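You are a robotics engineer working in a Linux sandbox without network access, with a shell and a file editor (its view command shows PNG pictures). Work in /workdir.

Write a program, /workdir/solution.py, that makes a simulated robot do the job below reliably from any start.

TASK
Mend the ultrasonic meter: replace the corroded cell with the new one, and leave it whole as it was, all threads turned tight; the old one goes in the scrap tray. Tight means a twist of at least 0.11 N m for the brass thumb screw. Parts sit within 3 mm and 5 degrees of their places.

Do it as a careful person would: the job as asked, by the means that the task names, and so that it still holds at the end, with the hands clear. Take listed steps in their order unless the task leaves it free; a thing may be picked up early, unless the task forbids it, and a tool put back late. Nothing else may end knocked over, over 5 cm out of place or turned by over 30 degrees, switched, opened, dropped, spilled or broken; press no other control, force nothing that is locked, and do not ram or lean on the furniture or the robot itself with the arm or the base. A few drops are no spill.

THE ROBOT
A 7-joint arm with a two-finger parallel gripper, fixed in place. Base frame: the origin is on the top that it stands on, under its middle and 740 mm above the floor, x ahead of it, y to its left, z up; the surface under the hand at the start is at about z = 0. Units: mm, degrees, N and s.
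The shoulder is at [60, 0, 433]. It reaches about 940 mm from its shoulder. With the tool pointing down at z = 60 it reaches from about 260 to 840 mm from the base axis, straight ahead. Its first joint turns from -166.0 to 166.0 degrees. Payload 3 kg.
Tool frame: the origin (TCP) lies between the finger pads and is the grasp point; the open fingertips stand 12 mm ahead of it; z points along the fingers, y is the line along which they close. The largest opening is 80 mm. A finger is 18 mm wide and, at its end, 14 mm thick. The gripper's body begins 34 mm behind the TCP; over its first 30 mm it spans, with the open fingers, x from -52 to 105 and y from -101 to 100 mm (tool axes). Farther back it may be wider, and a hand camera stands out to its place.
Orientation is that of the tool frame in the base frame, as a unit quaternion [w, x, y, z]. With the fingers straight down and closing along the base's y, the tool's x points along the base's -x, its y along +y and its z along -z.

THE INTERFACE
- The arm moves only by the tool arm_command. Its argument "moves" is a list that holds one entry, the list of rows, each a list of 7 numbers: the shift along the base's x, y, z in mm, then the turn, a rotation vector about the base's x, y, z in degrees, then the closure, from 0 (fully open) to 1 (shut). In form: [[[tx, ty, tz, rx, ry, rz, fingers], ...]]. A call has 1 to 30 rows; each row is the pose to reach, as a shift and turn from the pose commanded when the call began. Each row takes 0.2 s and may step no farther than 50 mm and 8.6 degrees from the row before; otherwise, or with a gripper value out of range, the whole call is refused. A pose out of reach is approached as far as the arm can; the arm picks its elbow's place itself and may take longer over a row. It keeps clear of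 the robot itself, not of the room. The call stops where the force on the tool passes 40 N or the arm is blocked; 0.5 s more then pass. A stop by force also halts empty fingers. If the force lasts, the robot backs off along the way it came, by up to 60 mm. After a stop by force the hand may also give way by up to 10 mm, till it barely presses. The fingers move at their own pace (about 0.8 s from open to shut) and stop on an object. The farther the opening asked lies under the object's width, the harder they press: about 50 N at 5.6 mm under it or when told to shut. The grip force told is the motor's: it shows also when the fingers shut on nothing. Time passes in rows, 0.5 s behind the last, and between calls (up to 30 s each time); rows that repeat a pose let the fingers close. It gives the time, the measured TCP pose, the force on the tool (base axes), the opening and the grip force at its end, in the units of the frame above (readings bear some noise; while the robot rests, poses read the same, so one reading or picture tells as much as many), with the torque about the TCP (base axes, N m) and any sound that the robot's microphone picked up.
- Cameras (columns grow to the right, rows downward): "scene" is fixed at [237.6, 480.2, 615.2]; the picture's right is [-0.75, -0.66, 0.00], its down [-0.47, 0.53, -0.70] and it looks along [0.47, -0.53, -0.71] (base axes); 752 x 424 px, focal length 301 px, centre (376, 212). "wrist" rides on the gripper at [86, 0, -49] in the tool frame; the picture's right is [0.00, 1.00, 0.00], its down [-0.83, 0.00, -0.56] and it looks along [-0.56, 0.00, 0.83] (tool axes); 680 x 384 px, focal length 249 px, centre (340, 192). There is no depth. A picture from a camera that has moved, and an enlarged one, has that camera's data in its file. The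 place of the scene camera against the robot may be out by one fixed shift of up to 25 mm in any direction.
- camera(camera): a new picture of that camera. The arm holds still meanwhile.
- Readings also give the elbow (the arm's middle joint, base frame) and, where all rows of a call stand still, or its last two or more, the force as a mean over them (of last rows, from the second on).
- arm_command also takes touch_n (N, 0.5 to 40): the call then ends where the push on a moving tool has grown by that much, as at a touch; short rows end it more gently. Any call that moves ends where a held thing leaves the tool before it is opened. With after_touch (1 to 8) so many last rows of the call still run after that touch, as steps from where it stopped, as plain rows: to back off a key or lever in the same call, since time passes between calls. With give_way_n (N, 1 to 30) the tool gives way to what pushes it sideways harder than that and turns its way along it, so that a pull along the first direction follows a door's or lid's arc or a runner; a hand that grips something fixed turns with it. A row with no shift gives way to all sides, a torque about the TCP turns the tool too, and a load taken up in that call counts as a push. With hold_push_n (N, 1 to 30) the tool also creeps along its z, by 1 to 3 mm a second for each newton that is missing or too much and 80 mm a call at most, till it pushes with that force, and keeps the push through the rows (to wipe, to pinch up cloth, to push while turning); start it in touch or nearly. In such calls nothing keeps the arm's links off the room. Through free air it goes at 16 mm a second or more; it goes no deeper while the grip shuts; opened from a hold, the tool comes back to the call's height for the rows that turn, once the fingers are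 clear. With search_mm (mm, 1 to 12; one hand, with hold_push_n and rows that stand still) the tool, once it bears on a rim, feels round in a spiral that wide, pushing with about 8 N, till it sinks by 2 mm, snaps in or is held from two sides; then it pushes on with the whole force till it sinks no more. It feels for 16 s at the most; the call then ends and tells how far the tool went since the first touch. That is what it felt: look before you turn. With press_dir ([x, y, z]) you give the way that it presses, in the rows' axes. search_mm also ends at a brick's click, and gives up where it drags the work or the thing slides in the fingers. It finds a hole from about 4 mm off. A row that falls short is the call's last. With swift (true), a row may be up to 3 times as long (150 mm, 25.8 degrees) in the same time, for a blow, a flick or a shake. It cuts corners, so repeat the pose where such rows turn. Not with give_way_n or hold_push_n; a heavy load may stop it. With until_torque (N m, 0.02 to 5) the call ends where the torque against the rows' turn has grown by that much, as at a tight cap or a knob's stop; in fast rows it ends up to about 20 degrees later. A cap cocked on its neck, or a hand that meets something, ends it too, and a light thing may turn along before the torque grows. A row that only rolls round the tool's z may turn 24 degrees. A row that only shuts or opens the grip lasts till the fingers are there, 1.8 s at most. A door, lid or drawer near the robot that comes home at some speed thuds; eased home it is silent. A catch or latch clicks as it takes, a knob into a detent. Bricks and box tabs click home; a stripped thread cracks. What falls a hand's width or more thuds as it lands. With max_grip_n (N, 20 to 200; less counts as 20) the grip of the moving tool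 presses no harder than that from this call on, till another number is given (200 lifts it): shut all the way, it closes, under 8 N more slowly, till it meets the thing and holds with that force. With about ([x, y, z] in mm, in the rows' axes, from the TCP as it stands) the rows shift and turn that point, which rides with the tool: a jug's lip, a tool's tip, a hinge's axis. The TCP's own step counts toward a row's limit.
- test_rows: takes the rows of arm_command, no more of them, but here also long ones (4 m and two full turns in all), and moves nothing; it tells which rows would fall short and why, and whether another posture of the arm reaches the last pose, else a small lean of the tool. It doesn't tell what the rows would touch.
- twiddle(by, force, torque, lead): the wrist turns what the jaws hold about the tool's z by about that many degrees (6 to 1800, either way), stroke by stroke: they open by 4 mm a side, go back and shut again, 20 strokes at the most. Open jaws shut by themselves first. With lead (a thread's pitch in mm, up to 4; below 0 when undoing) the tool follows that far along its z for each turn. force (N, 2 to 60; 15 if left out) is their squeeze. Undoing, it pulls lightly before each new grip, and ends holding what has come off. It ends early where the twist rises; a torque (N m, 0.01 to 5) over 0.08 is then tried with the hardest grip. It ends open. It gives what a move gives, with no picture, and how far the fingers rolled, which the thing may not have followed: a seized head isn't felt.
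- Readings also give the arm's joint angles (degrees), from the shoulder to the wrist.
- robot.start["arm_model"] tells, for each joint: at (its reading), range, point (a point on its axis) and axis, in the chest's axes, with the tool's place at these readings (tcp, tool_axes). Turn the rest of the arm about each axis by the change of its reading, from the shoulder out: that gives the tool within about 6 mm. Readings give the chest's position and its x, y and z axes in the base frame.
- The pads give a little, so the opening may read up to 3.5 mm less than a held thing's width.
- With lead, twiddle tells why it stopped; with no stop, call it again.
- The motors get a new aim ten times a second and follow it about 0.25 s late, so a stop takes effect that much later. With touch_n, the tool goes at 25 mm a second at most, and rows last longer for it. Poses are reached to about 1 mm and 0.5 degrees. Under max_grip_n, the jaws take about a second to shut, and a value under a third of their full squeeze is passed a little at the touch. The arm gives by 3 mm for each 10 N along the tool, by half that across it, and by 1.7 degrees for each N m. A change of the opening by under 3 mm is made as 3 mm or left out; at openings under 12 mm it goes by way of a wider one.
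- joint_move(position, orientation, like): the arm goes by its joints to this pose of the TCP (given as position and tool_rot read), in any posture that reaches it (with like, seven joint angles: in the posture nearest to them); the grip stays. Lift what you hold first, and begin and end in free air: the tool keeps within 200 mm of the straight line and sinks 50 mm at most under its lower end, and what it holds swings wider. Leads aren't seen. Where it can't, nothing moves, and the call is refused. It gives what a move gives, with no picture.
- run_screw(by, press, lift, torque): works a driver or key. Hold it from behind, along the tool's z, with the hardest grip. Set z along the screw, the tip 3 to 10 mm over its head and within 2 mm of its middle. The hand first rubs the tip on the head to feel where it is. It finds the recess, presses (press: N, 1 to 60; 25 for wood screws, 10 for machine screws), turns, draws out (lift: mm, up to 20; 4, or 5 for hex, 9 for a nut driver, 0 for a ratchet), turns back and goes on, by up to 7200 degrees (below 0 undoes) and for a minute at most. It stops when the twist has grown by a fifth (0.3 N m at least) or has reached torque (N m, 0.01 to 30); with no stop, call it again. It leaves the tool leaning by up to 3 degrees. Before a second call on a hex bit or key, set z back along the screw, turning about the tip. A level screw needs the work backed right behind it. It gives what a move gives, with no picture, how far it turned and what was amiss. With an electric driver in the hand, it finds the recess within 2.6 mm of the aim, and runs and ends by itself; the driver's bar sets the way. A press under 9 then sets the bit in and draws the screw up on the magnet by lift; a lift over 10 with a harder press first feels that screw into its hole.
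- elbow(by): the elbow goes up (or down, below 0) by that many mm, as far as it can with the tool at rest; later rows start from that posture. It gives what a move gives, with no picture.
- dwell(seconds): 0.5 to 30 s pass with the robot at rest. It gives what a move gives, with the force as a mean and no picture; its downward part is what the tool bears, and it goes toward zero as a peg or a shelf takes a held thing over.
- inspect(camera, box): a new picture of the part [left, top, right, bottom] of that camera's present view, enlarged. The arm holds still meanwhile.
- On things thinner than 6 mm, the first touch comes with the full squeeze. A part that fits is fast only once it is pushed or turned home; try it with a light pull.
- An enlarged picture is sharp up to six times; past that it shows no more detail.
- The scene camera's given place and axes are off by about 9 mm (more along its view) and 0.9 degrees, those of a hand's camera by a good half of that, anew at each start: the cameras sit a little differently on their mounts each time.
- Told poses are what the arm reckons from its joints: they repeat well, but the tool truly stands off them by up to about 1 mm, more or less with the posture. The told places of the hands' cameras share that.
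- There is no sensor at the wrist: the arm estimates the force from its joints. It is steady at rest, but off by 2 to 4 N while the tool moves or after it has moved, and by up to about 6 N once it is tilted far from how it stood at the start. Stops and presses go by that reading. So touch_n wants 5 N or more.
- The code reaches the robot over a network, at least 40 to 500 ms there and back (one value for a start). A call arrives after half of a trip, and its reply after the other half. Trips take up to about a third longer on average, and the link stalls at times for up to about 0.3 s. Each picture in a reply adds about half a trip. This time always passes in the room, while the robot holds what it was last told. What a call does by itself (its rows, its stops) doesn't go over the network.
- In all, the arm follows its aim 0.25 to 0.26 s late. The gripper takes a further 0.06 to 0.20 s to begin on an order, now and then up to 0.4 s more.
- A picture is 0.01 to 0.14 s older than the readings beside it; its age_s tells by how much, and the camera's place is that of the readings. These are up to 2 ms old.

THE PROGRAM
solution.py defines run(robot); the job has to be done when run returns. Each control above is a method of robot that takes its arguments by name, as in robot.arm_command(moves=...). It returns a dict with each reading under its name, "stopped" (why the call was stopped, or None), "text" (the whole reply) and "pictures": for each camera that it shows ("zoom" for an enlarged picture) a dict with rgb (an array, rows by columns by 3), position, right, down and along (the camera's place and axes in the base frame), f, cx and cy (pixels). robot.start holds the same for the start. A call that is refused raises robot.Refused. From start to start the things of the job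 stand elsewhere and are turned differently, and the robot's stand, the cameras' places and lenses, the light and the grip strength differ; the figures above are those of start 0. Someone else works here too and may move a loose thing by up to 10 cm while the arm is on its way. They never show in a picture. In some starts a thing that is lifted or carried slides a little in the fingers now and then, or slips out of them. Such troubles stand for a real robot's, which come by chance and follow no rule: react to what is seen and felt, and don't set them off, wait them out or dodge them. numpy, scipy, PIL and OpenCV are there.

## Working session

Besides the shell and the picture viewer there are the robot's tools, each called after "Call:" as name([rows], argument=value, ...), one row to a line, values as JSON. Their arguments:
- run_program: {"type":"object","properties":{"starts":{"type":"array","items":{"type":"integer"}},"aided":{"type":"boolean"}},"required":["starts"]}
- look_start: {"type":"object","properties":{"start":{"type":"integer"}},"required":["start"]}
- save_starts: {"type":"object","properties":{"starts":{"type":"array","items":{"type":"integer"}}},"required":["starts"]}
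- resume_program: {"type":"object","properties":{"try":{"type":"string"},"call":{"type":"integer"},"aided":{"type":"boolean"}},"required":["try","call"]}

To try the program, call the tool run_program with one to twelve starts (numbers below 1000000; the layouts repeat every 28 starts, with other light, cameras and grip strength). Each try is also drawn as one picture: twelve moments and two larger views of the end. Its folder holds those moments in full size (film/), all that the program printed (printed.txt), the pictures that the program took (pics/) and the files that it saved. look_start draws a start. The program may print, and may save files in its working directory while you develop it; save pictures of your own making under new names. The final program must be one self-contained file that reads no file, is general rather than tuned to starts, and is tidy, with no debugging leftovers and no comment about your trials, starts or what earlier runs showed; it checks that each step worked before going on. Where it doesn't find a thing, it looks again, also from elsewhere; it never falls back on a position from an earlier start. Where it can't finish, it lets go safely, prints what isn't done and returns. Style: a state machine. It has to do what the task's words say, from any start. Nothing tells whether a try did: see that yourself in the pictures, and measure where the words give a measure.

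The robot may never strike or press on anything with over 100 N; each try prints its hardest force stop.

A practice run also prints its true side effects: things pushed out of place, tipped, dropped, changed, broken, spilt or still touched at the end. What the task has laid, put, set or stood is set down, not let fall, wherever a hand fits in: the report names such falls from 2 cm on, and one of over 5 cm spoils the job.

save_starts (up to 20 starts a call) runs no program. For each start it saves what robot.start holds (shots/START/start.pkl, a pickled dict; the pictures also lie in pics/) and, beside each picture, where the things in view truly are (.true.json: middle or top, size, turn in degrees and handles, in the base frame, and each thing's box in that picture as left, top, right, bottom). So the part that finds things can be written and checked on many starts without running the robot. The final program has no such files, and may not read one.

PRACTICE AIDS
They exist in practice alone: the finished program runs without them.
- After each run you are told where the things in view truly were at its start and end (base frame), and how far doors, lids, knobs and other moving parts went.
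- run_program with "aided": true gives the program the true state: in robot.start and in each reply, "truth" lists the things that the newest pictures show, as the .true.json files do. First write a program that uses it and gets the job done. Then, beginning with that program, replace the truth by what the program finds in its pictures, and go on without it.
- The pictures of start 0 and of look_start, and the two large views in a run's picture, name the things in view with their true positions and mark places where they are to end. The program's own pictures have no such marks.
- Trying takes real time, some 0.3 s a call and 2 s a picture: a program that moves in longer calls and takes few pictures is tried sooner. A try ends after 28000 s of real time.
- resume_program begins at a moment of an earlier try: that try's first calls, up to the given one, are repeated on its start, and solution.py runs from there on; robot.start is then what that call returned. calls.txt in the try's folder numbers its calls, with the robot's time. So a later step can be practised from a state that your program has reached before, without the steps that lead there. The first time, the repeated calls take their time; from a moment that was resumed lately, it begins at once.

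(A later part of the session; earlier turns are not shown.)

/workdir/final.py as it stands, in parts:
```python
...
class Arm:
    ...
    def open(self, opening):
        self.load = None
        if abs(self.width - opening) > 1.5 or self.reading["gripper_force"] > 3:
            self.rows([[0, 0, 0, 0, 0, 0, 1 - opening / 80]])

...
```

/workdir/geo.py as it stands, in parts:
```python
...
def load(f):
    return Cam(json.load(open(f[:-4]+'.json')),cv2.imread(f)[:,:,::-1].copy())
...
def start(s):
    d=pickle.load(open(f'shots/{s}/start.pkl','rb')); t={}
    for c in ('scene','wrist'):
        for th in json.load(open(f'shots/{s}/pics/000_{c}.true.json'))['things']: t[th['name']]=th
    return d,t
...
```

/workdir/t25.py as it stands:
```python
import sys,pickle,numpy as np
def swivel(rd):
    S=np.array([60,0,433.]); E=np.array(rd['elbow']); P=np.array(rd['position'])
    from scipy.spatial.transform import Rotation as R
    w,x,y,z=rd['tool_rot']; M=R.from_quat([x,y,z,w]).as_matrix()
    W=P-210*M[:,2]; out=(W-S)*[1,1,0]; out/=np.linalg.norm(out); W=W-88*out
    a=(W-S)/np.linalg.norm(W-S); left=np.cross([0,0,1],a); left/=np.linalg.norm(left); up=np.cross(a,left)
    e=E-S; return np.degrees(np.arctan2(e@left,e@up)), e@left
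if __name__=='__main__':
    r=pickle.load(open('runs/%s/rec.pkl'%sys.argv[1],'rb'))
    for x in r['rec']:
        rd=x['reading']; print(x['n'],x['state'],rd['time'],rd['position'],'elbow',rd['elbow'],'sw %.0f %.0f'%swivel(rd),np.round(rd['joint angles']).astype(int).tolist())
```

```bash
cd /workdir && cp final.py solution.py && cat > t27.py <<'E'
import pickle,glob,numpy as np,collections
from t25 import swivel
by=collections.defaultdict(list)
for f in glob.glob('shots/*/start.pkl'):
    s=int(f.split('/')[1]); d=pickle.load(open(f,'rb'))
    by[s%28].append((s,d))
for k in sorted(by):
    for s,d in sorted(by[k],key=lambda x:x[0])[:(12 if k in(6,7) else 2)]:
        print(k,s,np.round(d['position']).astype(int).tolist(),np.round(d['joint angles']).astype(int).tolist(),np.round(d['elbow']).astype(int).tolist(),'sw %.0f %.0f'%swivel(d),'MAST' if d['elbow'][0]<-130 and d['elbow'][1]<120 else '')
E
python3 t27.py; for d in runs/05[8]_start* runs/06[01]_start*; do echo -n "$(basename $d):$(grep -c joint_move $d/calls.txt) "; done
```

```text
0 0 [469, -122, 335] [11, -14, -28, 148, -10, 45, -10] [61, -40, 757] sw -7 -38 
1 1 [466, 88, 302] [10, -10, 2, 152, 1, 38, 12] [84, 7, 759] sw 0 2 
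2 2 [310, 361, 331] [52, -10, 3, 146, 1, 44, 55] [72, 23, 759] sw 1 3 
3 3 [486, 278, 314] [33, 3, 0, 134, 0, 43, 33] [142, 53, 745] sw -0 -0 
4 4 [510, 230, 299] [26, 4, 0, 135, 0, 41, 27] [153, 47, 743] sw -0 -0 
5 5 [147, 464, 372] [77, -9, 3, 138, 0, 51, 79] [64, 34, 758] sw 0 2 
6 6 [408, 358, 389] [44, -5, 2, 132, 0, 54, 46] [96, 38, 755] sw 0 1 
6 34 [-255, 498, 391] [13, -49, 92, 109, 51, 76, 90] [-191, 25, 640] sw 54 199 MAST
6 62 [-52, 534, 361] [110, 4, -8, 124, 1, 52, 101] [35, 103, 742] sw 1 3 
6 90 [212, 399, 346] [47, -15, 23, 148, 8, 47, 63] [31, 16, 758] sw 6 33 
6 118 [-25, 527, 308] [123, 8, -24, 129, 5, 44, 96] [24, 117, 736] sw 4 17 
6 146 [-170, 444, 296] [123, 4, -6, 136, 0, 40, 117] [12, 89, 743] sw 0 2 
6 174 [-195, 477, 375] [124, 2, -6, 124, 0, 53, 118] [14, 84, 745] sw 0 1 
6 202 [388, 292, 343] [44, -12, -2, 146, 0, 46, 42] [75, 10, 759] sw -0 -3 
6 230 [220, 433, 292] [51, -2, 18, 144, 1, 38, 69] [82, 70, 751] sw 1 4 
6 258 [-58, 442, 389] [59, -18, 45, 139, 15, 55, 93] [-9, -4, 752] sw 13 68 
6 286 [379, 303, 299] [27, -6, 16, 148, 3, 38, 42] [89, 41, 756] sw 2 10 
6 314 [314, 369, 381] [53, -13, 3, 141, 1, 52, 55] [61, 7, 760] sw 1 3 
7 7 [104, 412, 282] [77, -8, 8, 153, 2, 35, 83] [59, 40, 757] sw 1 5 
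7 35 [-84, 478, 374] [50, -8, 56, 132, 8, 52, 101] [11, 47, 752] sw 7 33 
7 63 [59, 495, 367] [72, -5, 18, 134, 2, 50, 89] [53, 58, 754] sw 1 7 
7 91 [402, 387, 384] [45, -2, 3, 129, 0, 54, 48] [106, 52, 752] sw 0 0 
7 119 [395, 281, 282] [26, -4, 14, 149, 2, 35, 39] [102, 43, 754] sw 1 6 
7 147 [242, 331, 334] [58, -21, 3, 157, 2, 44, 60] [37, -30, 757] sw 1 6 
7 175 [136, 484, 318] [79, -1, 2, 138, 0, 43, 81] [73, 78, 750] sw -0 -1 
7 203 [217, 448, 382] [40, -10, 30, 136, 6, 53, 66] [44, 40, 757] sw 6 28 
7 231 [246, 418, 318] [63, -6, 3, 144, 0, 42, 66] [80, 48, 756] sw 0 1 
7 259 [-120, 521, 352] [127, 6, -18, 123, 2, 51, 107] [14, 105, 739] sw 2 9 
7 287 [398, 280, 344] [38, -12, 2, 146, 0, 46, 39] [73, 13, 759] sw 0 2 
7 315 [-136, 478, 365] [101, -1, 12, 130, 0, 51, 112] [30, 73, 750] sw 0 0 
8 8 [465, -282, 333] [-35, -2, 0, 136, 0, 45, -35] [121, -42, 751] sw 0 0 
9 9 [257, 461, 390] [64, -5, 3, 131, 0, 54, 67] [80, 51, 755] sw 0 1 
10 10 [489, 39, 338] [4, -12, 2, 147, 0, 45, 5] [73, 3, 759] sw 0 2 
11 11 [253, 401, 331] [61, -9, 3, 145, 1, 44, 64] [71, 30, 758] sw 1 3 
11 39 [73, 512, 352] [88, 0, 0, 132, 0, 49, 89] [62, 80, 750] sw 0 0 
12 12 [307, -463, 288] [-60, 8, -2, 132, 0, 40, -62] [120, -110, 735] sw 0 1 
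12 152 [480, -72, 305] [16, -10, -26, 150, -7, 39, -5] [87, -30, 757] sw -5 -25 
13 13 [459, 321, 344] [38, 0, 1, 132, 0, 48, 39] [126, 53, 749] sw -0 -0 
14 14 [15, 415, 361] [62, -20, 34, 148, 15, 50, 85] [-3, -19, 753] sw 12 65 
14 42 [158, 429, 329] [76, -10, 2, 146, 0, 43, 77] [65, 28, 758] sw 0 1 
15 15 [284, 386, 360] [59, -12, 1, 143, 0, 49, 60] [67, 14, 759] sw 0 1 
15 43 [-71, 404, 309] [66, -13, 44, 150, 14, 41, 98] [3, 11, 754] sw 9 51 
16 16 [424, 236, 384] [31, -16, 2, 144, 1, 52, 32] [50, -2, 759] sw 1 4 
17 17 [136, 380, 346] [77, -21, 1, 154, 1, 46, 78] [50, -34, 758] sw 1 3 
17 45 [179, 509, 365] [77, 0, 0, 128, 0, 51, 77] [79, 82, 749] sw 0 0 
18 18 [476, 295, 298] [35, 5, 0, 134, 0, 41, 35] [148, 63, 741] sw 0 0 
18 46 [284, 400, 298] [59, -3, 2, 144, 0, 39, 61] [91, 57, 753] sw 0 1 
19 19 [444, 215, 357] [27, -13, 2, 145, 1, 48, 28] [68, 8, 759] sw 1 3 
20 20 [489, -73, 376] [-8, -15, -2, 144, 0, 51, -9] [56, -2, 760] sw -1 -3 
21 21 [513, 176, 336] [19, -3, 2, 137, 0, 46, 21] [122, 25, 753] sw 0 1 
22 22 [230, -487, 364] [-70, -1, 0, 130, 0, 50, -71] [86, -74, 750] sw 0 0 
22 50 [127, -398, 324] [-80, -16, 0, 153, 0, 42, -80] [59, 5, 760] sw -0 -0 
23 23 [62, 433, 347] [62, -14, 28, 146, 9, 47, 83] [22, 11, 757] sw 7 38 
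23 51 [484, -30, 292] [10, -8, -14, 151, -3, 37, -2] [100, -14, 757] sw -2 -11 
24 24 [241, 484, 315] [68, 4, 2, 132, 0, 44, 70] [97, 97, 743] sw -0 -1 
24 52 [518, 213, 354] [24, -2, 1, 133, 0, 49, 25] [126, 31, 751] sw 0 0 
25 25 [233, 430, 338] [64, -7, 4, 142, 1, 45, 68] [74, 42, 757] sw 1 3 
26 26 [387, -276, 356] [-40, -15, 0, 147, 0, 48, -40] [60, 0, 760] sw 0 0 
26 166 [457, -221, 310] [-29, -5, 0, 145, 0, 40, -29] [107, -26, 755] sw 0 0 
27 27 [485, -26, 283] [12, -6, -16, 151, -3, 35, -1] [107, -13, 756] sw -2 -10 
058_start1000:0 058_start1001:0 058_start1002:0 058_start1003:0 058_start1004:0 058_start1005:0 058_start1006:0 058_start1007:0 058_start1008:0 058_start1009:0 058_start1010:0 058_start1011:0 060_start1012:0 060_start1013:0 060_start1014:0 060_start1015:16 060_start1016:0 060_start1017:0 060_start1018:0 060_start1019:0 061_start1020:0 061_start1021:0 061_start1022:0 061_start1023:0 061_start1024:0 061_start1025:0 061_start1026:0 061_start1027:0 
```

```bash
cd /workdir && for r in 063_start1000 063_start1026 050_start539; do echo $r; python3 t25.py $r | cut -c1-150 | awk 'NR<=26'; done
```

```text
063_start1000
3 locate_meter 3.9 [549.5, 244.2, 379.8] elbow [147.9, 45.0, 744.1] sw 0 1 [30, 3, -3, 123, 0, 54, 0]
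5 locate_meter 6.7 [539.6, 247.5, 380.1] elbow [142.0, 43.0, 746.0] sw 0 1 [30, 2, -3, 124, 0, 54, 65]
7 survey 8.1 [545.8, 244.2, 340.0] elbow [161.0, 52.1, 739.0] sw 0 1 [30, 6, -3, 126, 1, 48, 65]
9 survey 12.0 [546.1, 243.6, 340.6] elbow [162.0, 49.1, 739.0] sw -0 -2 [23, 6, 4, 126, -1, 49, -55]
11 survey 15.9 [545.9, 243.8, 340.1] elbow [164.0, 45.9, 739.0] sw -1 -6 [17, 6, 10, 126, -2, 49, -169]
13 survey 21.1 [471.2, 198.7, 185.3] elbow [201.1, 60.9, 721.1] sw -1 -7 [21, 14, 4, 145, -3, 21, -168]
15 survey 23.9 [581.0, 199.0, 174.8] elbow [252.1, 96.0, 679.0] sw 5 21 [30, 27, -8, 125, 8, 29, -116]
17 survey 26.4 [471.2, 198.5, 174.8] elbow [192.0, 99.0, 715.3] sw 6 32 [46, 16, -17, 145, 14, 20, -60]
19 survey 29.2 [580.7, 199.1, 189.8] elbow [222.2, 145.1, 677.0] sw 17 78 [53, 29, -31, 124, 26, 34, -8]
21 survey 31.6 [470.5, 198.8, 179.9] elbow [161.0, 147.0, 707.3] sw 17 88 [74, 21, -43, 144, 35, 25, 45]
80 fetch_cover 188.2 [539.9, 241.8, 146.0] elbow [212.7, 179.1, 659.0] sw 19 91 [59, 33, -29, 127, 34, 28, 3]
86 park_cover 195.8 [539.6, 242.1, 127.9] elbow [222.3, 182.8, 648.8] sw 19 90 [57, 35, -27, 126, 36, 26, 2]
89 park_cover 200.7 [540.3, 184.7, 128.1] elbow [230.9, 163.9, 658.0] sw 19 92 [53, 33, -28, 130, 38, 24, -5]
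92 park_cover 203.2 [539.7, 184.9, 116.9] elbow [236.9, 167.0, 651.1] sw 19 92 [52, 35, -26, 130, 39, 23, -6]
97 park_cover 208.4 [539.6, 184.3, 151.1] elbow [219.8, 154.1, 673.0] sw 18 87 [55, 30, -30, 132, 34, 26, -3]
104 bin_old_cell 221.1 [771.3, 112.0, 119.7] elbow [348.0, 120.0, 530.0] sw 27 74 [30, 60, -27, 80, 32, 48, -6]
110 check_tray 228.8 [768.6, 119.5, 120.8] elbow [344.7, 125.1, 530.9] sw 28 76 [31, 59, -28, 80, 32, 48, -7]
112 fetch_cell 231.7 [407.8, 41.5, 160.1] elbow [176.2, 65.9, 731.1] sw 9 52 [50, 11, -35, 162, 33, 11, -14]
115 fetch_cell 239.3 [406.6, 40.3, 64.7] elbow [256.8, 145.0, 649.1] sw 22 121 [43, 35, -20, 147, 84, 12, 36]
127 fetch_cell 262.4 [360.1, 281.4, 159.4] elbow [159.0, 119.0, 720.2] sw 4 19 [56, 14, -10, 153, 10, 14, -54]
130 fetch_cell 267.4 [360.0, 281.0, 67.8] elbow [189.9, 204.0, 653.0] sw 11 61 [60, 33, -7, 144, 49, 6, 4]
136 insert_cell 277.2 [539.7, 287.1, 133.6] elbow [203.9, 212.0, 634.9] sw 22 99 [66, 39, -32, 120, 26, 32, 16]
138 insert_cell 278.8 [539.9, 243.3, 134.3] elbow [208.0, 199.7, 644.0] sw 22 102 [64, 37, -33, 124, 27, 30, 11]
140 insert_cell 279.9 [539.2, 243.4, 121.4] elbow [212.9, 204.0, 637.1] sw 22 103 [63, 38, -32, 124, 28, 29, 11]
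151 check_cell 293.6 [538.8, 240.8, 153.8] elbow [212.9, 169.9, 666.1] sw 18 83 [58, 31, -29, 128, 32, 28, 4]
153 fetch_cover 295.5 [539.9, 183.5, 233.7] elbow [178.9, 112.8, 716.0] sw 13 63 [62, 17, -40, 134, 20, 34, 12]
063_start1026
3 locate_meter 4.2 [183.5, 446.6, 379.8] elbow [84.9, 16.0, 758.1] sw -4 -20 [93, -11, -18, 139, -4, 52, 3]
5 locate_meter 7.5 [206.5, 443.9, 380.1] elbow [78.9, 22.1, 758.0] sw -2 -11 [83, -10, -11, 138, -3, 52, 67]
7 survey 9.4 [213.5, 443.5, 340.3] elbow [82.1, 44.0, 756.0] sw -1 -7 [82, -6, -11, 140, -2, 46, 66]
9 survey 13.8 [213.2, 443.5, 340.1] elbow [88.1, 42.0, 756.0] sw -2 -13 [91, -6, -20, 140, -3, 46, -53]
11 survey 18.3 [212.8, 443.7, 340.2] elbow [93.2, 39.8, 754.9] sw -4 -18 [99, -7, -28, 140, -5, 46, -166]
13 survey 24.1 [258.2, 368.7, 184.5] elbow [90.0, 135.0, 729.1] sw 7 37 [94, 11, -29, 152, 16, 19, -182]
15 survey 27.1 [258.5, 479.4, 175.0] elbow [60.1, 207.1, 685.0] sw 16 79 [102, 26, -32, 132, 29, 28, -130]
17 survey 30.3 [258.2, 368.8, 175.2] elbow [41.1, 166.1, 714.1] sw 18 95 [118, 19, -49, 150, 41, 22, -79]
19 survey 33.2 [257.5, 478.5, 190.5] elbow [-9.0, 217.8, 666.0] sw 31 147 [124, 35, -54, 130, 48, 38, -22]
21 survey 36.5 [258.2, 369.1, 179.9] elbow [-44.1, 191.0, 676.9] sw 35 182 [139, 34, -67, 147, 62, 36, 27]
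80 fetch_cover 207.5 [208.9, 439.8, 146.3] elbow [-31.0, 215.1, 660.9] sw 31 155 [128, 35, -49, 138, 58, 30, -60]
86 park_cover 216.3 [209.2, 439.6, 128.4] elbow [-31.9, 227.0, 649.0] sw 32 159 [126, 37, -46, 137, 62, 29, -62]
89 park_cover 221.9 [264.9, 440.4, 129.3] elbow [-7.0, 244.0, 640.0] sw 34 163 [119, 40, -46, 133, 61, 31, -66]
92 park_cover 225.3 [265.8, 440.6, 116.6] elbow [-3.9, 251.9, 631.2] sw 34 164 [117, 42, -44, 132, 62, 32, -67]
97 park_cover 232.0 [265.3, 439.7, 151.3] elbow [-8.0, 230.0, 653.9] sw 32 158 [122, 37, -50, 135, 56, 33, -63]
104 bin_old_cell 247.2 [284.8, 683.8, 120.3] elbow [62.9, 314.9, 519.1] sw 36 96 [98, 62, -35, 79, 41, 51, -88]
110 check_tray 256.9 [330.7, 670.2, 119.7] elbow [81.9, 315.9, 513.1] sw 38 98 [95, 64, -37, 78, 43, 53, -87]
112 fetch_cell 260.2 [343.2, 326.0, 160.7] elbow [61.0, 200.9, 691.0] sw 25 131 [108, 27, -50, 145, 52, 26, -104]
115 fetch_cell 267.0 [346.5, 327.9, 65.0] elbow [30.2, 285.9, 586.9] sw 44 210 [108, 51, -45, 135, 84, 33, -23]
121 insert_cell 280.9 [163.8, 443.4, 129.3] elbow [-64.1, 209.8, 649.9] sw 32 158 [134, 37, -45, 140, 56, 22, -49]
123 insert_cell 282.9 [207.9, 444.9, 130.6] elbow [-38.9, 223.9, 648.9] sw 31 155 [127, 37, -44, 138, 56, 22, -55]
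125 insert_cell 284.5 [208.0, 445.7, 116.1] elbow [-39.9, 234.0, 637.0] sw 32 159 [126, 40, -42, 137, 60, 21, -57]
136 check_cell 300.6 [208.8, 440.2, 153.6] elbow [-16.8, 207.9, 673.0] sw 28 139 [126, 32, -47, 139, 53, 29, -56]
138 fetch_cover 303.4 [266.8, 439.5, 234.0] elbow [4.0, 169.9, 706.0] sw 25 123 [133, 24, -65, 138, 38, 37, -46]
140 fetch_cover 307.4 [269.2, 438.6, 162.6] elbow [18.8, 223.9, 666.8] sw 28 139 [116, 33, -49, 133, 50, 40, -61]
146 seat_cover 317.9 [266.3, 440.3, 128.1] elbow [10.1, 242.1, 646.9] sw 30 147 [115, 37, -42, 134, 57, 29, -64]
050_start539
3 locate_meter 5.1 [91.1, 573.2, 379.8] elbow [95.0, 122.2, 734.0] sw -7 -28 [50, 9, 38, 117, -7, 56, 5]
5 locate_meter 8.3 [106.7, 591.1, 379.8] elbow [100.1, 136.2, 727.1] sw -7 -30 [56, 12, 31, 113, -8, 57, 70]
7 survey 10.1 [108.1, 587.9, 340.2] elbow [108.0, 147.1, 721.0] sw -8 -36 [56, 15, 30, 116, -10, 52, 72]
9 survey 14.4 [107.8, 588.0, 339.9] elbow [135.0, 145.8, 715.0] sw -15 -63 [42, 18, 46, 115, -17, 53, -44]
11 survey 18.7 [108.8, 587.8, 339.9] elbow [185.9, 143.9, 697.9] sw -27 -113 [26, 27, 64, 115, -30, 56, -150]
13 survey 23.7 [87.0, 502.3, 184.8] elbow [206.0, 163.9, 675.1] sw -28 -137 [31, 32, 52, 133, -46, 35, -138]
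15 survey 26.9 [164.6, 581.4, 174.6] elbow [203.1, 204.0, 643.9] sw -24 -105 [44, 37, 36, 116, -35, 38, -86]
17 survey 29.7 [87.7, 503.3, 175.6] elbow [141.1, 180.0, 693.0] sw -14 -71 [54, 24, 30, 135, -27, 26, -31]
19 survey 32.9 [164.5, 581.2, 190.1] elbow [141.1, 211.1, 669.0] sw -10 -42 [63, 29, 16, 118, -14, 34, 20]
21 survey 35.6 [87.3, 502.7, 179.7] elbow [87.9, 182.0, 703.1] sw -4 -18 [77, 20, 9, 136, -7, 24, 75]
81 fetch_cover 207.4 [106.0, 588.9, 146.1] elbow [239.0, 217.9, 597.9] sw -39 -162 [38, 49, 48, 113, -55, 44, -105]
87 park_cover 216.0 [105.8, 588.7, 131.2] elbow [238.9, 224.0, 588.9] sw -39 -161 [39, 51, 46, 112, -56, 43, -104]
95 fetch_cover 227.8 [138.2, 555.9, 258.0] elbow [232.1, 145.1, 670.0] sw -34 -150 [21, 35, 63, 122, -43, 49, -114]
98 fetch_cover 236.3 [139.3, 554.2, 160.3] elbow [156.0, 204.9, 668.0] sw -13 -59 [57, 30, 21, 128, -16, 18, 44]
104 park_cover 244.7 [136.7, 558.2, 131.0] elbow [174.9, 220.1, 645.0] sw -15 -70 [55, 36, 24, 126, -14, 16, 41]
107 park_cover 248.4 [146.3, 548.6, 131.3] elbow [144.1, 226.0, 653.0] sw -10 -48 [65, 33, 15, 124, -19, 25, 49]
110 park_cover 251.8 [145.8, 548.8, 116.9] elbow [146.1, 234.0, 644.0] sw -11 -49 [65, 35, 14, 123, -20, 24, 50]
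115 park_cover 257.8 [146.1, 547.9, 150.8] elbow [140.8, 215.8, 664.8] sw -10 -46 [64, 31, 16, 124, -18, 28, 48]
117 fetch_cover 259.8 [146.2, 548.7, 234.0] elbow [124.0, 169.9, 704.1] sw -8 -37 [60, 20, 21, 126, -12, 37, 44]
119 fetch_cover 264.2 [149.2, 547.2, 157.7] elbow [160.0, 206.0, 665.7] sw -12 -55 [56, 31, 22, 125, -9, 28, 38]
125 seat_cover 273.1 [146.7, 548.5, 131.0] elbow [140.0, 227.0, 653.9] sw -9 -44 [66, 33, 13, 124, -17, 25, 48]
133 fetch_cover 283.4 [132.6, 561.5, 258.2] elbow [113.0, 165.9, 709.0] sw -7 -31 [63, 18, 20, 124, -10, 39, 44]
135 fetch_cover 287.8 [140.1, 555.7, 160.1] elbow [134.1, 215.1, 667.1] sw -9 -43 [66, 30, 15, 124, -16, 28, 48]
141 seat_cover 296.6 [139.9, 555.2, 138.9] elbow [138.0, 225.9, 656.1] sw -10 -45 [66, 33, 14, 123, -17, 26, 49]
144 seat_cover 301.5 [105.6, 588.9, 139.7] elbow [123.9, 243.0, 642.0] sw -10 -45 [71, 36, 14, 116, -17, 30, 53]
147 seat_cover 305.3 [106.7, 589.3, 118.7] elbow [125.1, 253.1, 628.9] sw -11 -45 [71, 39, 13, 115, -18, 28, 53]
```

```bash
cd /workdir && awk '/== pull_old_cell/{f=1} /== check_tray/{f=0} f' runs/063_start1017/log.txt | cut -c1-210 | head -110
```

```text
 211.1 == pull_old_cell (call 97)
     #98 arm_command t212.4 p[489.2, 234.0, 150.8] F[-0.6, 1.6, -0.5] w24.6 g0.1 J7 18  
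     #99 arm_command t213.8 p[488.9, 292.8, 123.3] F[-0.4, 0.5, -0.3] w24.6 g0.0 J7 30  
     #100 arm_command t216.0 p[488.6, 292.4, 94.9] F[-1.1, 1.4, -1.1] w24.6 g0.0 J7 30  
     #101 arm_command t217.2 p[488.6, 292.6, 95.0] F[-0.8, 2.4, -0.2] w16.6 g39.7 J7 30  
     #102 arm_command t219.4 p[489.4, 292.2, 120.4] F[1.1, 0.5, 0.2] w16.6 g39.7 J7 30  
 219.4 == bin_old_cell (call 102)
     #103 arm_command t220.7 p[529.1, 294.7, 138.1] F[-0.8, -0.2, -0.9] w0.0 g27.3 J7 29 stopped in row 4: the held thing left the tool; the commanded pose is  
       !! Dropped ('old cell',) at ['bin_old_cell:1552', 'travel:1155', 'move:940', 'follow:932', 'rows:920']
 220.7 == back_off (call 103)
     #104 arm_command t221.9 p[529.0, 294.8, 138.0] F[-1.2, 1.4, 0.3] w25.1 g0.0 J7 29  
     #105 arm_command t223.5 p[529.3, 294.9, 172.9] F[0.8, 0.7, -0.6] w25.1 g0.1 J7 30  
 223.5 == fetch_cell (call 105)
     #106 arm_command t224.9 p[528.9, 294.2, 283.7] F[-0.3, 0.7, -0.5] w25.1 g0.1 J7 27  
 224.9 find_cell None   TRUE oded cell [501.0, 270.0, 91.0] y168.0 t87
     #108 arm_command t227.7 p[529.4, 294.1, 240.4] F[-0.3, 0.4, -0.9] w25.1 g0.0 J7 61  
 227.7 find_cell None   TRUE oded cell [501.0, 270.0, 91.0] y168.0 t87
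     #110 arm_command t232.8 p[529.3, 294.4, 240.1] F[0.8, 0.4, 0.2] w25.1 g0.1 J7 -52  
 232.8 find_cell (499.8 270.4 90.4 y171.1 p0.4 r0.0)   TRUE oded cell [501.0, 270.0, 91.0] y168.0 t87
 232.8 plan_cell_grasp (499.8 270.4 90.4 y171.1 p0.4 r0.0) none   TRUE oded cell [501.0, 270.0, 91.0] y168.0 t87
     #112 arm_command t240.9 p[529.2, 294.4, 239.9] F[0.8, 0.4, 0.2] w49.9 g0.0 J7 -52  
     #113 arm_command t242.2 p[499.7, 270.4, 179.8] F[-1.1, 0.1, 0.1] w49.9 g0.0 J7 -53  
 242.2 find_cell (499.6 269.4 91.8 y170.3 p-4.7 r-0.0)   TRUE oded cell [501.0, 270.0, 91.0] y168.0 t87
 242.2 plan_cell_grasp (499.7 270.4 90.3 y169.0 p-6.6 r0.0) none   TRUE oded cell [501.0, 270.0, 91.0] y168.0 t87
       !! Blocked ('the fingers find no room at the old cell',) at ['fetch_cell:1516']
 242.2 == back_off (call 114)
     #115 arm_command t251.9 p[499.4, 270.2, 214.6] F[-0.6, 0.4, -0.4] w49.9 g0.0 J7 -52  
 251.9 == fetch_cover (call 115)
     #116 arm_command t252.9 p[499.4, 270.2, 214.5] F[-0.7, 0.4, -0.3] w58.0 g0.1 J7 -52  
     #117 arm_command t254.1 p[489.5, 234.2, 233.4] F[-0.6, 0.2, -2.1] w58.0 g0.1 J7 -52  
 254.1 find_cover (489.0 232.8 84.1 y178.6 p0.0 r0.0)   TRUE ery cover [490.0, 233.0, 98.0] y179.0 t0
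     #119 arm_command t259.7 p[489.2, 232.9, 159.6] F[-0.9, 0.3, 1.1] w58.0 g0.1 J7 17  
 259.7 fit_cover (489.4 232.8 83.4 y178.6 p0.1 r0.3) guess (489.0 232.8 84.1 y178.6 p0.0 r0.0)   TRUE ery cover [490.0, 233.0, 98.0] y179.0 t0
     #121 arm_command t260.9 p[489.2, 232.7, 135.2] F[-1.3, 2.0, 1.0] w58.0 g0.1 J7 16  
     #122 arm_command t262.9 p[489.1, 233.0, 114.8] F[-1.4, 0.4, 0.8] w58.0 g0.1 J7 15  
     #123 arm_command t264.4 p[489.0, 233.0, 114.9] F[-1.5, 0.2, 1.0] w43.9 g39.9 J7 15  
     #124 arm_command t266.1 p[489.6, 233.1, 126.4] F[-0.9, 0.7, -1.4] w43.9 g39.7 J7 16  
     #125 arm_command t267.3 p[489.4, 233.2, 135.8] F[-1.1, 0.2, -1.0] w43.9 g40.0 J7 16  
 267.3 == park_cover (call 125)
     #126 arm_command t271.4 p[668.9, 291.9, 62.8] F[-0.5, 0.9, -0.6] w43.9 g39.9 J7 15  
 271.4 fit_cover (669.3 292.3 31.5 y179.6 p-0.2 r-0.6) guess (669.0 292.0 31.8 y179.7 p-0.2 r-0.2)   TRUE ery cover [670.0, 292.0, 46.0] y180.0 t1
     #128 arm_command t272.6 p[668.8, 292.3, 62.6] F[-1.4, -0.4, -1.1] w43.9 g40.0 J7 16  
     #129 arm_command t274.0 p[668.4, 291.6, 53.6] F[-1.1, 0.6, -2.1] w43.9 g40.2 J7 16  
 274.0 fit_cover (668.6 291.5 22.4 y179.7 p0.1 r0.0) guess (668.6 291.6 22.3 y179.6 p0.1 r0.1)   TRUE ery cover [669.0, 292.0, 37.0] y180.0 t0
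     #131 arm_command t275.2 p[668.4, 291.7, 53.6] F[-1.0, 0.8, -2.2] w43.9 g39.5 J7 16  
     #132 arm_command t276.8 p[668.6, 291.5, 39.7] F[-0.5, 0.2, -1.6] w43.9 g40.1 J7 16  
 276.8 fit_cover (669.0 291.2 8.7 y179.6 p-0.0 r0.1) guess (668.8 291.4 8.5 y179.7 p0.1 r0.0)   TRUE ery cover [670.0, 291.0, 23.0] y180.0 t0
     #134 arm_command t277.9 p[668.6, 291.5, 39.4] F[-0.2, 0.0, -1.5] w43.9 g40.3 J7 15  
     #135 arm_command t279.7 p[668.8, 291.7, 30.8] F[-1.1, 1.9, 2.4] w43.9 g40.0 J7 15  
     #136 arm_command t280.9 p[668.4, 292.5, 29.6] F[0.3, 2.3, -0.5] w58.0 g0.0 J7 15  
     #137 arm_command t282.1 p[668.4, 292.5, 74.4] F[0.0, 0.1, -0.5] w58.0 g0.0 J7 15  
 282.1 fit_cover (669.3 291.4 -0.7 y-179.9 p-0.0 r0.1) guess (669.2 291.4 -0.2 y-179.8 p-0.0 r0.2)   TRUE ery cover [670.0, 292.0, 14.0] y-180.0 t0
 282.1 == fetch_cell (call 138)
     #139 arm_command t284.3 p[499.3, 270.4, 239.8] F[0.7, 1.2, -0.1] w58.0 g0.0 J7 20  
 284.3 find_cell None   TRUE oded cell [501.0, 270.0, 91.0] y168.0 t87
     #141 arm_command t287.4 p[499.4, 270.7, 239.7] F[-0.1, 0.6, -0.7] w58.0 g0.1 J7 63  
 287.4 find_cell None   TRUE oded cell [501.0, 270.0, 91.0] y168.0 t87
     #143 arm_command t292.2 p[499.7, 270.4, 239.8] F[-0.8, 1.1, -0.1] w58.0 g0.0 J7 -52  
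 292.2 find_cell (499.3 269.7 91.7 y171.0 p-1.9 r-0.0)   TRUE oded cell [501.0, 270.0, 91.0] y168.0 t87
 292.2 plan_cell_grasp (499.3 269.7 91.7 y171.0 p-1.9 r-0.0) cost 13.0 op 34 w 18 tool (488.2 271.5 98.8 y-9.0 p1.9 r-0.0)   TRUE oded cell [501.0, 270.0, 91.0] y168.0 t87
     #145 arm_command t294.3 p[499.7, 270.4, 239.7] F[-0.8, 1.0, -0.1] w34.0 g0.0 J7 -52  
     #146 arm_command t297.5 p[488.5, 271.9, 149.3] F[0.2, 0.4, -0.3] w34.0 g0.1 J7 -132  
 297.5 find_cell (499.8 269.5 90.2 y168.5 p-6.0 r-0.2)   TRUE oded cell [501.0, 270.0, 91.0] y168.0 t87
 297.5 plan_cell_grasp (499.9 269.5 90.5 y168.5 p-6.7 r0.0) cost 14.5 op 34 w 18 tool (488.1 271.9 98.1 y-11.5 p6.7 r-0.0)   TRUE oded cell [501.0, 270.0, 91.0] y168.0 t87
     #148 arm_command t299.4 p[488.1, 272.2, 126.5] F[-1.2, 1.8, -0.4] w34.0 g0.1 J7 -121  
     #149 arm_command t301.9 p[488.3, 272.1, 98.0] F[-0.9, 1.2, -0.4] w34.0 g0.0 J7 -120  
     #150 arm_command t303.1 p[488.2, 272.3, 98.1] F[-0.4, 1.5, 0.5] w16.8 g39.6 J7 -120  
     #151 arm_command t304.7 p[488.0, 271.5, 122.6] F[-0.3, 0.3, -0.1] w16.8 g40.2 J7 -120  
 304.7 == bin_old_cell (call 151)
     #152 arm_command t307.6 p[626.2, 184.3, 134.4] F[-0.2, 0.4, 1.6] w0.0 g30.8 J7 -155 stopped in row 10: the held thing left the tool; the commanded pose is 
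       !! Dropped ('old cell',) at ['bin_old_cell:1552', 'travel:1155', 'move:940', 'follow:932', 'rows:920']
 307.6 == back_off (call 152)
     #153 arm_command t308.6 p[626.0, 184.0, 134.5] F[-1.6, 0.5, -0.2] w25.1 g0.0 J7 -155  
     #154 arm_command t310.1 p[626.3, 183.8, 169.7] F[0.1, 0.3, -0.2] w25.1 g0.1 J7 -155  
 310.1 == fetch_cell (call 154)
     #155 arm_command t311.5 p[637.0, 184.1, 276.1] F[1.0, 1.7, -0.7] w25.1 g0.1 J7 -158  
 311.5 find_cell (613.2 197.9 10.5 y177.8 p-0.4 r-0.0)   TRUE oded cell [614.0, 198.0, 9.0] y179.0 t94
 311.5 plan_cell_grasp (613.2 197.9 10.5 y177.8 p-0.4 r-0.0) cost 6.0 op 34 w 18 tool (613.2 197.9 16.5 y177.8 p-0.4 r0.0)   TRUE oded cell [614.0, 198.0, 9.0] y179.0 t94
     #157 arm_command t313.6 p[637.0, 184.1, 275.7] F[0.9, 1.6, -0.6] w34.0 g0.0 J7 -158  
     #158 arm_command t318.4 p[616.0, 196.5, 93.2] F[-0.4, 1.7, 0.0] w34.0 g0.1 J7 -17  
     #159 arm_command t319.8 p[612.9, 198.5, 66.3] F[-1.4, 1.2, -0.6] w34.0 g0.2 J7 2  
 319.8 find_cell (612.5 197.8 9.5 y178.6 p0.2 r0.0)   TRUE oded cell [614.0, 198.0, 9.0] y179.0 t94
 319.8 plan_cell_grasp (612.6 197.8 9.4 y178.6 p0.1 r0.0) cost 6.0 op 34 w 18 tool (612.6 197.8 15.4 y178.6 p0.1 r0.0)   TRUE oded cell [614.0, 198.0, 9.0] y179.0 t94
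     #161 arm_command t321.3 p[612.4, 198.1, 43.1] F[-0.4, 1.8, -0.1] w34.0 g0.0 J7 2  
     #162 arm_command t323.5 p[612.3, 197.7, 15.6] F[-1.5, 0.5, 0.0] w34.0 g0.0 J7 -0  
     #163 arm_command t324.7 p[612.3, 197.7, 15.6] F[-1.5, 0.6, 0.0] w16.8 g40.3 J7 -0  
     #164 arm_command t326.3 p[612.8, 197.8, 40.6] F[-0.4, -0.3, -0.4] w16.8 g39.9 J7 0  
 326.3 == bin_old_cell (call 164)
     #165 arm_command t329.5 p[759.1, 169.0, 119.8] F[-0.6, 0.8, -0.6] w16.8 g40.7 J7 2  
 329.5 find_tray (720.1 170.1 0.0 y179.9 p-0.0 r-0.0)   TRUE crap tray [720.0, 170.0, 15.0] y180.0 t0
     #167 arm_command t331.4 p[720.3, 170.2, 61.9] F[-0.2, 1.3, -0.1] w16.8 g39.4 J7 0  
     #168 arm_command t334.2 p[720.1, 170.8, 21.9] F[-1.0, 1.2, 0.2] w16.8 g39.9 J7 0  
     #169 arm_command t335.2 p[720.1, 170.8, 22.0] F[-1.0, 1.3, 0.5] w26.0 g0.0 J7 0  
     #170 arm_command t336.5 p[719.5, 170.7, 122.1] F[-1.2, 0.2, 0.4] w26.0 g0.0 J7 0  
```

```bash
cd /workdir && awk '/== check_tray/{f=1} f' runs/063_start1017/log.txt | cut -c1-210 | grep -v "find_\|plan_" | head -80; grep -n "passed\|40 N" runs/063_start1017/log.txt | cut -c1-220
```

```text
 336.5 == check_tray (call 170)
     #171 arm_command t337.7 p[719.5, 170.6, 122.0] F[-1.1, 0.1, 0.4] w58.0 g0.1 J7 0  
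 337.7 == fetch_cell (call 172)
     #173 arm_command t341.1 p[309.3, 409.1, 160.6] F[-0.6, 0.0, 0.6] w58.0 g0.0 J7 5  
     #175 arm_command t343.1 p[309.4, 409.1, 160.6] F[-0.4, -0.1, 0.5] w33.8 g0.1 J7 5  
     #176 arm_command t347.2 p[308.8, 409.1, 63.1] F[-0.4, 1.5, -0.5] w33.8 g0.1 J7 -89  
     #178 arm_command t348.7 p[309.0, 409.5, 41.7] F[-0.1, 0.3, -0.9] w33.8 g0.0 J7 -89  
     #179 arm_command t351.1 p[308.5, 409.0, 13.2] F[-1.4, 1.3, 0.6] w33.8 g0.1 J7 -88  
     #180 arm_command t352.0 p[308.5, 409.0, 13.3] F[-0.7, 0.4, -0.6] w16.8 g39.9 J7 -88  
     #181 arm_command t353.6 p[309.1, 409.6, 38.4] F[-0.5, 0.6, -0.1] w16.8 g39.4 J7 -91  
 353.6 == insert_cell (call 181)
     #182 arm_command t359.7 p[481.0, 340.5, 130.2] F[-1.0, 1.0, -0.6] w16.8 g39.8 J7 22  
     #183 arm_command t360.7 p[488.5, 337.5, 129.7] F[-0.9, 1.2, -0.7] w16.8 g40.4 J7 28  
 360.7 fit_held_cell (487.7 336.8 124.9 y-179.9 p-0.0 r6.8) guess (488.5 337.0 125.2 y-179.9 p-0.1 r6.8)   TRUE new cell [488.0, 337.0, 125.0] y-180.0 t6
     #185 arm_command t362.2 p[490.0, 292.9, 129.6] F[0.0, 1.2, 0.8] w16.8 g40.1 J7 24  
 362.2 fit_held_cell (488.7 292.3 125.2 y-179.9 p0.1 r6.9) guess (489.2 292.2 124.8 y-179.9 p-0.0 r6.9)   TRUE new cell [489.0, 292.0, 125.0] y-180.0 t6
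     #187 arm_command t363.6 p[489.8, 292.0, 116.4] F[0.1, 0.3, -0.6] w16.8 g40.3 J7 24  
 363.6 fit_held_cell (488.5 291.5 111.8 y-180.0 p0.1 r6.9) guess (488.5 291.4 112.0 y-179.9 p0.1 r6.9)   TRUE new cell [489.0, 291.0, 112.0] y-180.0 t6
     #189 arm_command t364.8 p[490.0, 292.3, 114.9] F[0.5, -0.7, -0.1] w16.8 g39.7 J7 24  
     #190 arm_command t367.8 p[490.8, 292.7, 94.8] F[-3.1, -0.3, 13.1] w16.8 g39.7 J7 23  
     #191 arm_command t368.8 p[490.8, 292.6, 95.0] F[-0.3, 1.4, 0.8] w16.8 g39.8 J7 23  
     #192 arm_command t369.8 p[490.8, 292.6, 94.9] F[0.0, 1.8, 0.0] w24.6 g0.0 J7 23  
     #193 arm_command t370.8 p[490.4, 292.4, 119.7] F[0.5, 1.3, -1.2] w24.6 g0.0 J7 23  
 370.8 == check_cell (call 193)
     #194 arm_command t371.8 p[490.4, 292.5, 119.8] F[0.7, 1.2, -1.2] w5.3 g0.0 J7 23  
     #195 arm_command t372.8 p[488.7, 292.2, 121.4] F[-0.2, 1.0, 0.0] w5.3 g0.1 J7 15  
     #196 arm_command t375.2 p[489.9, 292.3, 111.1] F[-1.7, -0.3, 12.8] w5.3 g0.1 J7 14  
     #197 arm_command t376.4 p[489.6, 291.5, 153.9] F[-0.9, 0.7, -1.4] w5.3 g0.0 J7 18  
     #198 arm_command t377.8 p[488.8, 291.5, 154.0] F[-1.0, 1.0, 0.5] w58.4 g0.0 J7 18  
 377.8 == fetch_cover (call 199)
     #200 arm_command t380.0 p[669.5, 290.8, 148.8] F[-0.2, 2.1, 1.2] w58.4 g0.0 J7 20  
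     #202 arm_command t382.6 p[668.9, 292.3, 67.6] F[0.7, 0.5, 0.0] w58.4 g0.1 J7 12  
 382.6 fit_cover (669.4 291.6 -0.7 y-179.9 p-0.0 r0.1) guess (668.9 291.7 -0.1 y-179.9 p-0.0 r0.0)   TRUE ery cover [670.0, 292.0, 14.0] y-180.0 t0
     #204 arm_command t383.8 p[669.1, 291.0, 42.6] F[-1.7, 1.9, -0.2] w58.4 g0.0 J7 11  
     #205 arm_command t385.8 p[670.0, 291.6, 22.3] F[0.3, 1.0, 0.8] w58.4 g0.1 J7 11  
     #206 arm_command t387.4 p[670.1, 291.6, 22.4] F[0.2, 0.9, 1.0] w44.4 g40.1 J7 11  
     #207 arm_command t389.2 p[669.6, 291.6, 34.1] F[-0.6, 1.0, -0.4] w44.4 g39.8 J7 11  
     #208 arm_command t390.4 p[669.8, 291.9, 44.3] F[-0.3, 0.4, -2.4] w44.4 g39.1 J7 11  
 390.4 == seat_cover (call 208)
     #209 arm_command t394.5 p[489.0, 291.6, 137.9] F[-0.8, 0.7, -1.2] w44.2 g39.3 J7 16  
 394.5 fit_cover (487.8 291.7 114.5 y-179.9 p0.2 r0.1) guess (489.0 291.6 114.9 y-179.8 p0.0 r0.1)   TRUE ery cover [489.0, 292.0, 129.0] y-180.0 t0
     #211 arm_command t395.6 p[488.9, 291.7, 137.8] F[-0.7, 0.7, -1.2] w44.2 g39.4 J7 16  
     #212 arm_command t397.0 p[489.5, 292.0, 128.0] F[-1.6, 1.3, -0.5] w44.2 g39.1 J7 16  
 397.0 fit_cover (488.6 291.7 104.6 y-180.0 p0.2 r0.1) guess (488.3 292.1 104.6 y-179.9 p0.2 r0.1)   TRUE ery cover [490.0, 292.0, 119.0] y-180.0 t0
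     #214 arm_command t398.2 p[489.5, 291.9, 128.0] F[-1.5, 1.3, -0.5] w44.2 g39.1 J7 16  
     #215 arm_command t400.0 p[489.9, 291.7, 110.3] F[0.0, 0.3, -1.6] w44.2 g38.8 J7 15  
 400.0 fit_cover (489.1 291.8 87.3 y-179.9 p0.3 r-0.0) guess (489.0 291.4 86.9 y-180.0 p0.2 r0.1)   TRUE ery cover [490.0, 292.0, 102.0] y-180.0 t0
     #217 arm_command t401.2 p[489.8, 291.9, 108.8] F[0.1, 0.5, -0.9] w44.2 g39.1 J7 15  
     #218 arm_command t403.0 p[489.8, 291.6, 100.9] F[0.0, 1.2, 3.6] w44.4 g39.3 J7 14  
     #219 arm_command t404.0 p[489.7, 291.7, 99.5] F[-1.5, 1.0, 0.4] w58.2 g0.2 J7 14  
     #220 arm_command t405.2 p[489.3, 292.0, 144.2] F[-0.8, 1.8, -0.7] w58.2 g0.1 J7 17  
 405.2 fit_cover (489.2 291.2 77.4 y-179.9 p0.1 r0.3) guess (489.0 291.8 77.9 y179.8 p0.2 r-0.1)   TRUE ery cover [490.0, 291.0, 92.0] y-180.0 t0
 405.2 == start_screw (call 221)
 405.2 == withdraw (call 221)
     #222 arm_command t408.2 p[488.7, 291.6, 280.1] F[0.1, 1.4, -1.6] w58.2 g0.0 J7 -48  
END (488.9 291.8 -0.0 y180.0 p0.0 r0.0) ery cover [490.0, 291.0, 92.0] y-180.0 t0 | new cell [490.0, 292.0, 91.0] y180.0 t8 | crap tray [720.0, 170.0, 15.0] y-180.0 t0 | oded cell [722.0, 171.0, 13.0] y180.0 t9
76:     #74 arm_command t183.3 p[532.6, 292.3, 128.1] F[-0.6, 2.3, -0.7] w16.8 g40.1 J7 52 stopped in row 4: the force on the tool passed its limit at 40 N (the  
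```

```bash
cd /workdir && sed -n 36,82p runs/063_start1017/log.txt | cut -c1-210; grep -c "passed its limit" runs/0[3-6]*/log.txt | grep -v ':0'
```

```text
     #37 arm_command t80.5 p[445.1, 292.7, 123.5] F[0.4, 1.9, 0.4] w16.6 g40.6 J7 51  
     #38 arm_command t85.9 p[445.5, 292.0, 123.8] F[0.5, 1.3, -1.0] w27.6 g0.1 J7 50  
     #39 arm_command t86.9 p[445.7, 292.0, 123.7] F[0.6, 2.4, -0.9] w16.8 g40.7 J7 50  
     #40 arm_command t92.4 p[445.2, 291.5, 124.3] F[-0.6, 1.0, -0.6] w27.8 g0.0 J7 51  
     #41 arm_command t93.4 p[445.8, 292.0, 124.5] F[0.9, 3.2, 0.4] w16.8 g40.0 J7 51  
     #42 arm_command t98.8 p[444.7, 292.0, 125.0] F[0.0, 0.5, -0.1] w27.6 g0.1 J7 50  
     #43 arm_command t100.0 p[445.4, 292.3, 125.2] F[1.3, 2.6, -0.3] w16.8 g40.1 J7 50  
     #44 arm_command t105.3 p[445.6, 291.6, 125.3] F[-1.0, 1.7, -0.1] w27.6 g0.0 J7 50  
     #45 arm_command t106.5 p[445.7, 291.7, 125.3] F[0.5, 2.5, 0.4] w16.8 g39.9 J7 50  
     #46 arm_command t107.9 p[445.5, 291.6, 128.9] F[0.5, 2.2, -0.3] w16.8 g40.5 J7 51  
     #47 arm_command t108.9 p[445.6, 291.6, 128.9] F[0.5, 2.2, 0.0] w27.6 g0.1 J7 51  
     #48 arm_command t109.9 p[445.7, 291.7, 125.4] F[-0.7, 1.3, 1.1] w27.6 g0.1 J7 50  
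 109.9 screw_is_held False 
     #49 arm_command t110.9 p[445.4, 291.9, 153.2] F[0.0, 1.1, -2.2] w27.6 g0.2 J7 53  
 110.9 leave_screw (1, 'loose')   TRUE umb screw [534.0, 292.0, 97.0] y-180.0 t0 | umb screw [446.0, 292.0, 101.0] y6.0 t0
 110.9 == undo_screw (call 49)
     #50 arm_command t112.2 p[445.4, 291.9, 153.1] F[0.1, 1.1, -2.2] w30.6 g0.1 J7 53  
     #51 arm_command t113.5 p[532.8, 292.1, 147.5] F[-0.9, 0.2, 0.0] w30.6 g0.0 J7 53  
     #52 arm_command t115.7 p[532.5, 291.4, 119.9] F[0.7, 0.8, 0.6] w30.6 g0.0 J7 52  
     #53 arm_command t116.9 p[533.3, 292.5, 120.3] F[3.2, 3.3, 0.3] w16.8 g39.9 J7 52  
     #54 arm_command t122.3 p[533.2, 291.6, 120.4] F[0.9, 1.8, -0.9] w27.8 g0.0 J7 52  
     #55 arm_command t123.3 p[533.7, 292.2, 120.5] F[3.4, 3.3, 0.4] w16.8 g40.2 J7 52  
     #56 arm_command t128.7 p[532.6, 291.7, 121.1] F[-0.4, 1.7, -0.1] w27.6 g0.0 J7 51  
     #57 arm_command t129.9 p[533.2, 292.6, 121.3] F[1.7, 4.6, 0.5] w16.8 g39.7 J7 51  
     #58 arm_command t135.2 p[532.5, 291.7, 121.6] F[-1.2, 0.5, -1.2] w27.8 g0.1 J7 51  
     #59 arm_command t136.4 p[533.1, 292.7, 121.5] F[1.4, 3.3, 0.4] w16.8 g40.3 J7 51  
     #60 arm_command t141.8 p[532.5, 291.8, 122.1] F[-1.4, 1.9, -0.4] w27.8 g0.2 J7 52  
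     #61 arm_command t142.8 p[533.1, 292.5, 122.1] F[1.6, 1.6, 0.2] w16.8 g40.2 J7 52  
     #62 arm_command t148.2 p[532.8, 291.4, 122.4] F[0.1, 1.6, 0.2] w27.8 g0.0 J7 51  
     #63 arm_command t149.4 p[533.7, 292.4, 122.7] F[1.7, 4.8, 0.7] w16.8 g40.0 J7 51  
     #64 arm_command t154.8 p[533.0, 291.5, 123.0] F[-1.2, 0.1, -0.8] w27.8 g0.0 J7 52  
     #65 arm_command t155.8 p[533.4, 292.3, 123.3] F[0.5, 2.4, 0.4] w16.8 g39.9 J7 52  
     #66 arm_command t161.1 p[532.6, 291.8, 123.0] F[-0.9, 0.5, -0.2] w27.8 g0.0 J7 52  
     #67 arm_command t162.1 p[532.9, 292.6, 123.2] F[0.2, 3.8, -0.7] w16.8 g40.2 J7 52  
     #68 arm_command t167.5 p[532.4, 291.8, 124.0] F[0.1, 2.2, -1.9] w27.6 g0.2 J7 52  
     #69 arm_command t168.7 p[532.9, 292.7, 124.6] F[1.8, 2.5, -0.8] w16.3 g39.8 J7 52  
     #70 arm_command t174.1 p[532.3, 291.6, 124.3] F[-0.7, 0.7, 0.5] w27.6 g0.1 J7 52  
     #71 arm_command t175.2 p[533.4, 292.6, 124.7] F[2.1, 2.5, -0.6] w16.8 g39.8 J7 51  
     #72 arm_command t180.6 p[532.9, 291.8, 125.5] F[-1.2, 0.7, -1.1] w27.8 g0.0 J7 52  
     #73 arm_command t181.8 p[533.2, 292.1, 125.6] F[0.6, 2.7, -2.3] w16.6 g39.8 J7 52  
     #74 arm_command t183.3 p[532.6, 292.3, 128.1] F[-0.6, 2.3, -0.7] w16.8 g40.1 J7 52 stopped in row 4: the force on the tool passed its limit at 40 N (the  
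     #75 arm_command t184.2 p[532.6, 292.3, 128.2] F[0.8, 1.0, -1.2] w27.6 g0.0 J7 52  
     #76 arm_command t185.2 p[532.7, 292.2, 125.1] F[-0.3, 1.6, -0.6] w27.6 g0.1 J7 51  
 185.2 screw_is_held False 
     #77 arm_command t186.2 p[532.7, 292.3, 153.1] F[-0.7, 1.5, 1.0] w27.6 g0.0 J7 53  
 186.2 leave_screw (-1, 'loose')   TRUE umb screw [534.0, 292.0, 101.0] y14.0 t0 | umb screw [446.0, 292.0, 101.0] y6.0 t0
 186.2 == fetch_cover (call 77)
runs/049_start537/log.txt:3
runs/050_start536/log.txt:2
runs/050_start541/log.txt:5
runs/053_start532/log.txt:3
runs/053_start534/log.txt:2
runs/053_start541/log.txt:2
runs/054_start532/log.txt:2
runs/054_start541/log.txt:2
runs/063_start1017/log.txt:1
```

```bash
cd /workdir && cat ed.py && mkdir -p bak/src_1245 && cp src/* bak/src_1245/ && cat t7.py && grep -n "def misfit" -A6 src/a_geom.py && grep -n "def gap" -A25 src/a_geom.py
```

```text
def sub(path, old, new, count=1):
    s=open(path).read(); assert s.count(old)>=1, (path, old); open(path,'w').write(s.replace(old,new) if count==0 else s.replace(old,new,count))
def between(path, a, b, new):
    s=open(path).read(); i=s.index(a); j=s.index(b,i) if b else len(s); open(path,'w').write(s[:i]+new+s[j:])
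G,V,F,A,J,Z=('src/%s.py'%n for n in ('a_geom','b_view','c_find','d_arm','e_job','z_dev'))
from t3 import *
rng=np.random.default_rng(int(sys.argv[2])); mode=sys.argv[1]; n=bad=0; t0=time.time(); out=[]
for s in range(28):
    j,_=prepared(s); j.things["cover"]=j.things["cover"] if mode=="moved" else None; c0=j.things['new cell']; M=inverse(j.meter); ob=j.obstacles('new cell','table'); k=0
    while k<int(sys.argv[3]):
        if mode=='moved':
            r=100*np.sqrt(rng.random()); a=rng.random()*2*np.pi; c=level(c0[0,3]+r*np.cos(a),c0[1,3]+r*np.sin(a),9,rng.random()*360)
        else: c=j.meter@level(rng.uniform(-130,130),rng.uniform(-80,120),9,rng.random()*360)
        if gap(pack([(c,CELL_BOX)]),ob)<0:
            if mode=='moved': continue
            c=raised(c,11.2)
            if gap(pack([(c,CELL_BOX)]),ob)<0 or gap(pack([(raised(c,-1),(-3,3,-3,3,-9,9))]),ob)>0: continue
        k+=1; j.things['new cell']=c; g=j.plan_cell_grasp('new cell'); n+=1
        if g is None: bad+=1; print(s,fmt(M@c),'leaflet y',None if j.leaflet is None else round(-(inverse(j.leaflet)@c)[1,3]),flush=True)
        out.append(g.cost if g else 99)
print(mode,n,bad,np.percentile(out,[50,75,90]),time.time()-t0)
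194:def misfit(box, a, b):
195-    """How far apart a box's corners lie at two poses, at most."""
196-    return float(np.linalg.norm(apply(a, corners_of(box)) - apply(b, corners_of(box)), axis=1).max())
197-
158:def gap(first, second):
159-    """The least gap between two packs of boxes, by separating axes; below 0 where they overlap."""
160-    (middle_a, axes_a, half_a), (middle_b, axes_b, half_b) = first, second
161-    pairs = len(middle_a), len(middle_b)
162-    crossed = np.cross(axes_a[:, None, :, None], axes_b[None, :, None]).reshape(*pairs, 9, 3)
163-    ways = np.concatenate([np.broadcast_to(axes_a[:, None], (*pairs, 3, 3)),
164-                           np.broadcast_to(axes_b[None], (*pairs, 3, 3)), unit(crossed + 1e-9)], 2)
165-    apart = np.abs(ways @ (middle_b[None] - middle_a[:, None])[..., None])[..., 0]
166-    apart -= np.abs(ways @ (axes_a * half_a[..., None]).transpose(0, 2, 1)[:, None]).sum(-1)
167-    apart -= np.abs(ways @ (axes_b * half_b[..., None]).transpose(0, 2, 1)[None]).sum(-1)
168-    return float(apart.max(-1).min())
169-
170-
171-def hidden_by(box, eye, points):
172-    """Which points the box hides from the eye; all are given in the box's frame."""
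173-    ray = points - eye
174-    ray = np.where(np.abs(ray) < 1e-9, 1e-9, ray)
175-    a, b = (np.array(box[::2]) - eye) / ray, (np.array(box[1::2]) - eye) / ray
176-    enter, leave = np.minimum(a, b).max(-1), np.maximum(a, b).min(-1)
177-    return (enter < leave) & (leave > 0) & (enter < 0.995)
178-
179-
180-def ring(x, radius, count=48):
181-    """A circle about the x axis."""
182-    angles = np.linspace(0, 2 * np.pi, count, endpoint=False)
183-    return np.stack([np.full(count, x), radius * np.cos(angles), radius * np.sin(angles)], 1)
```

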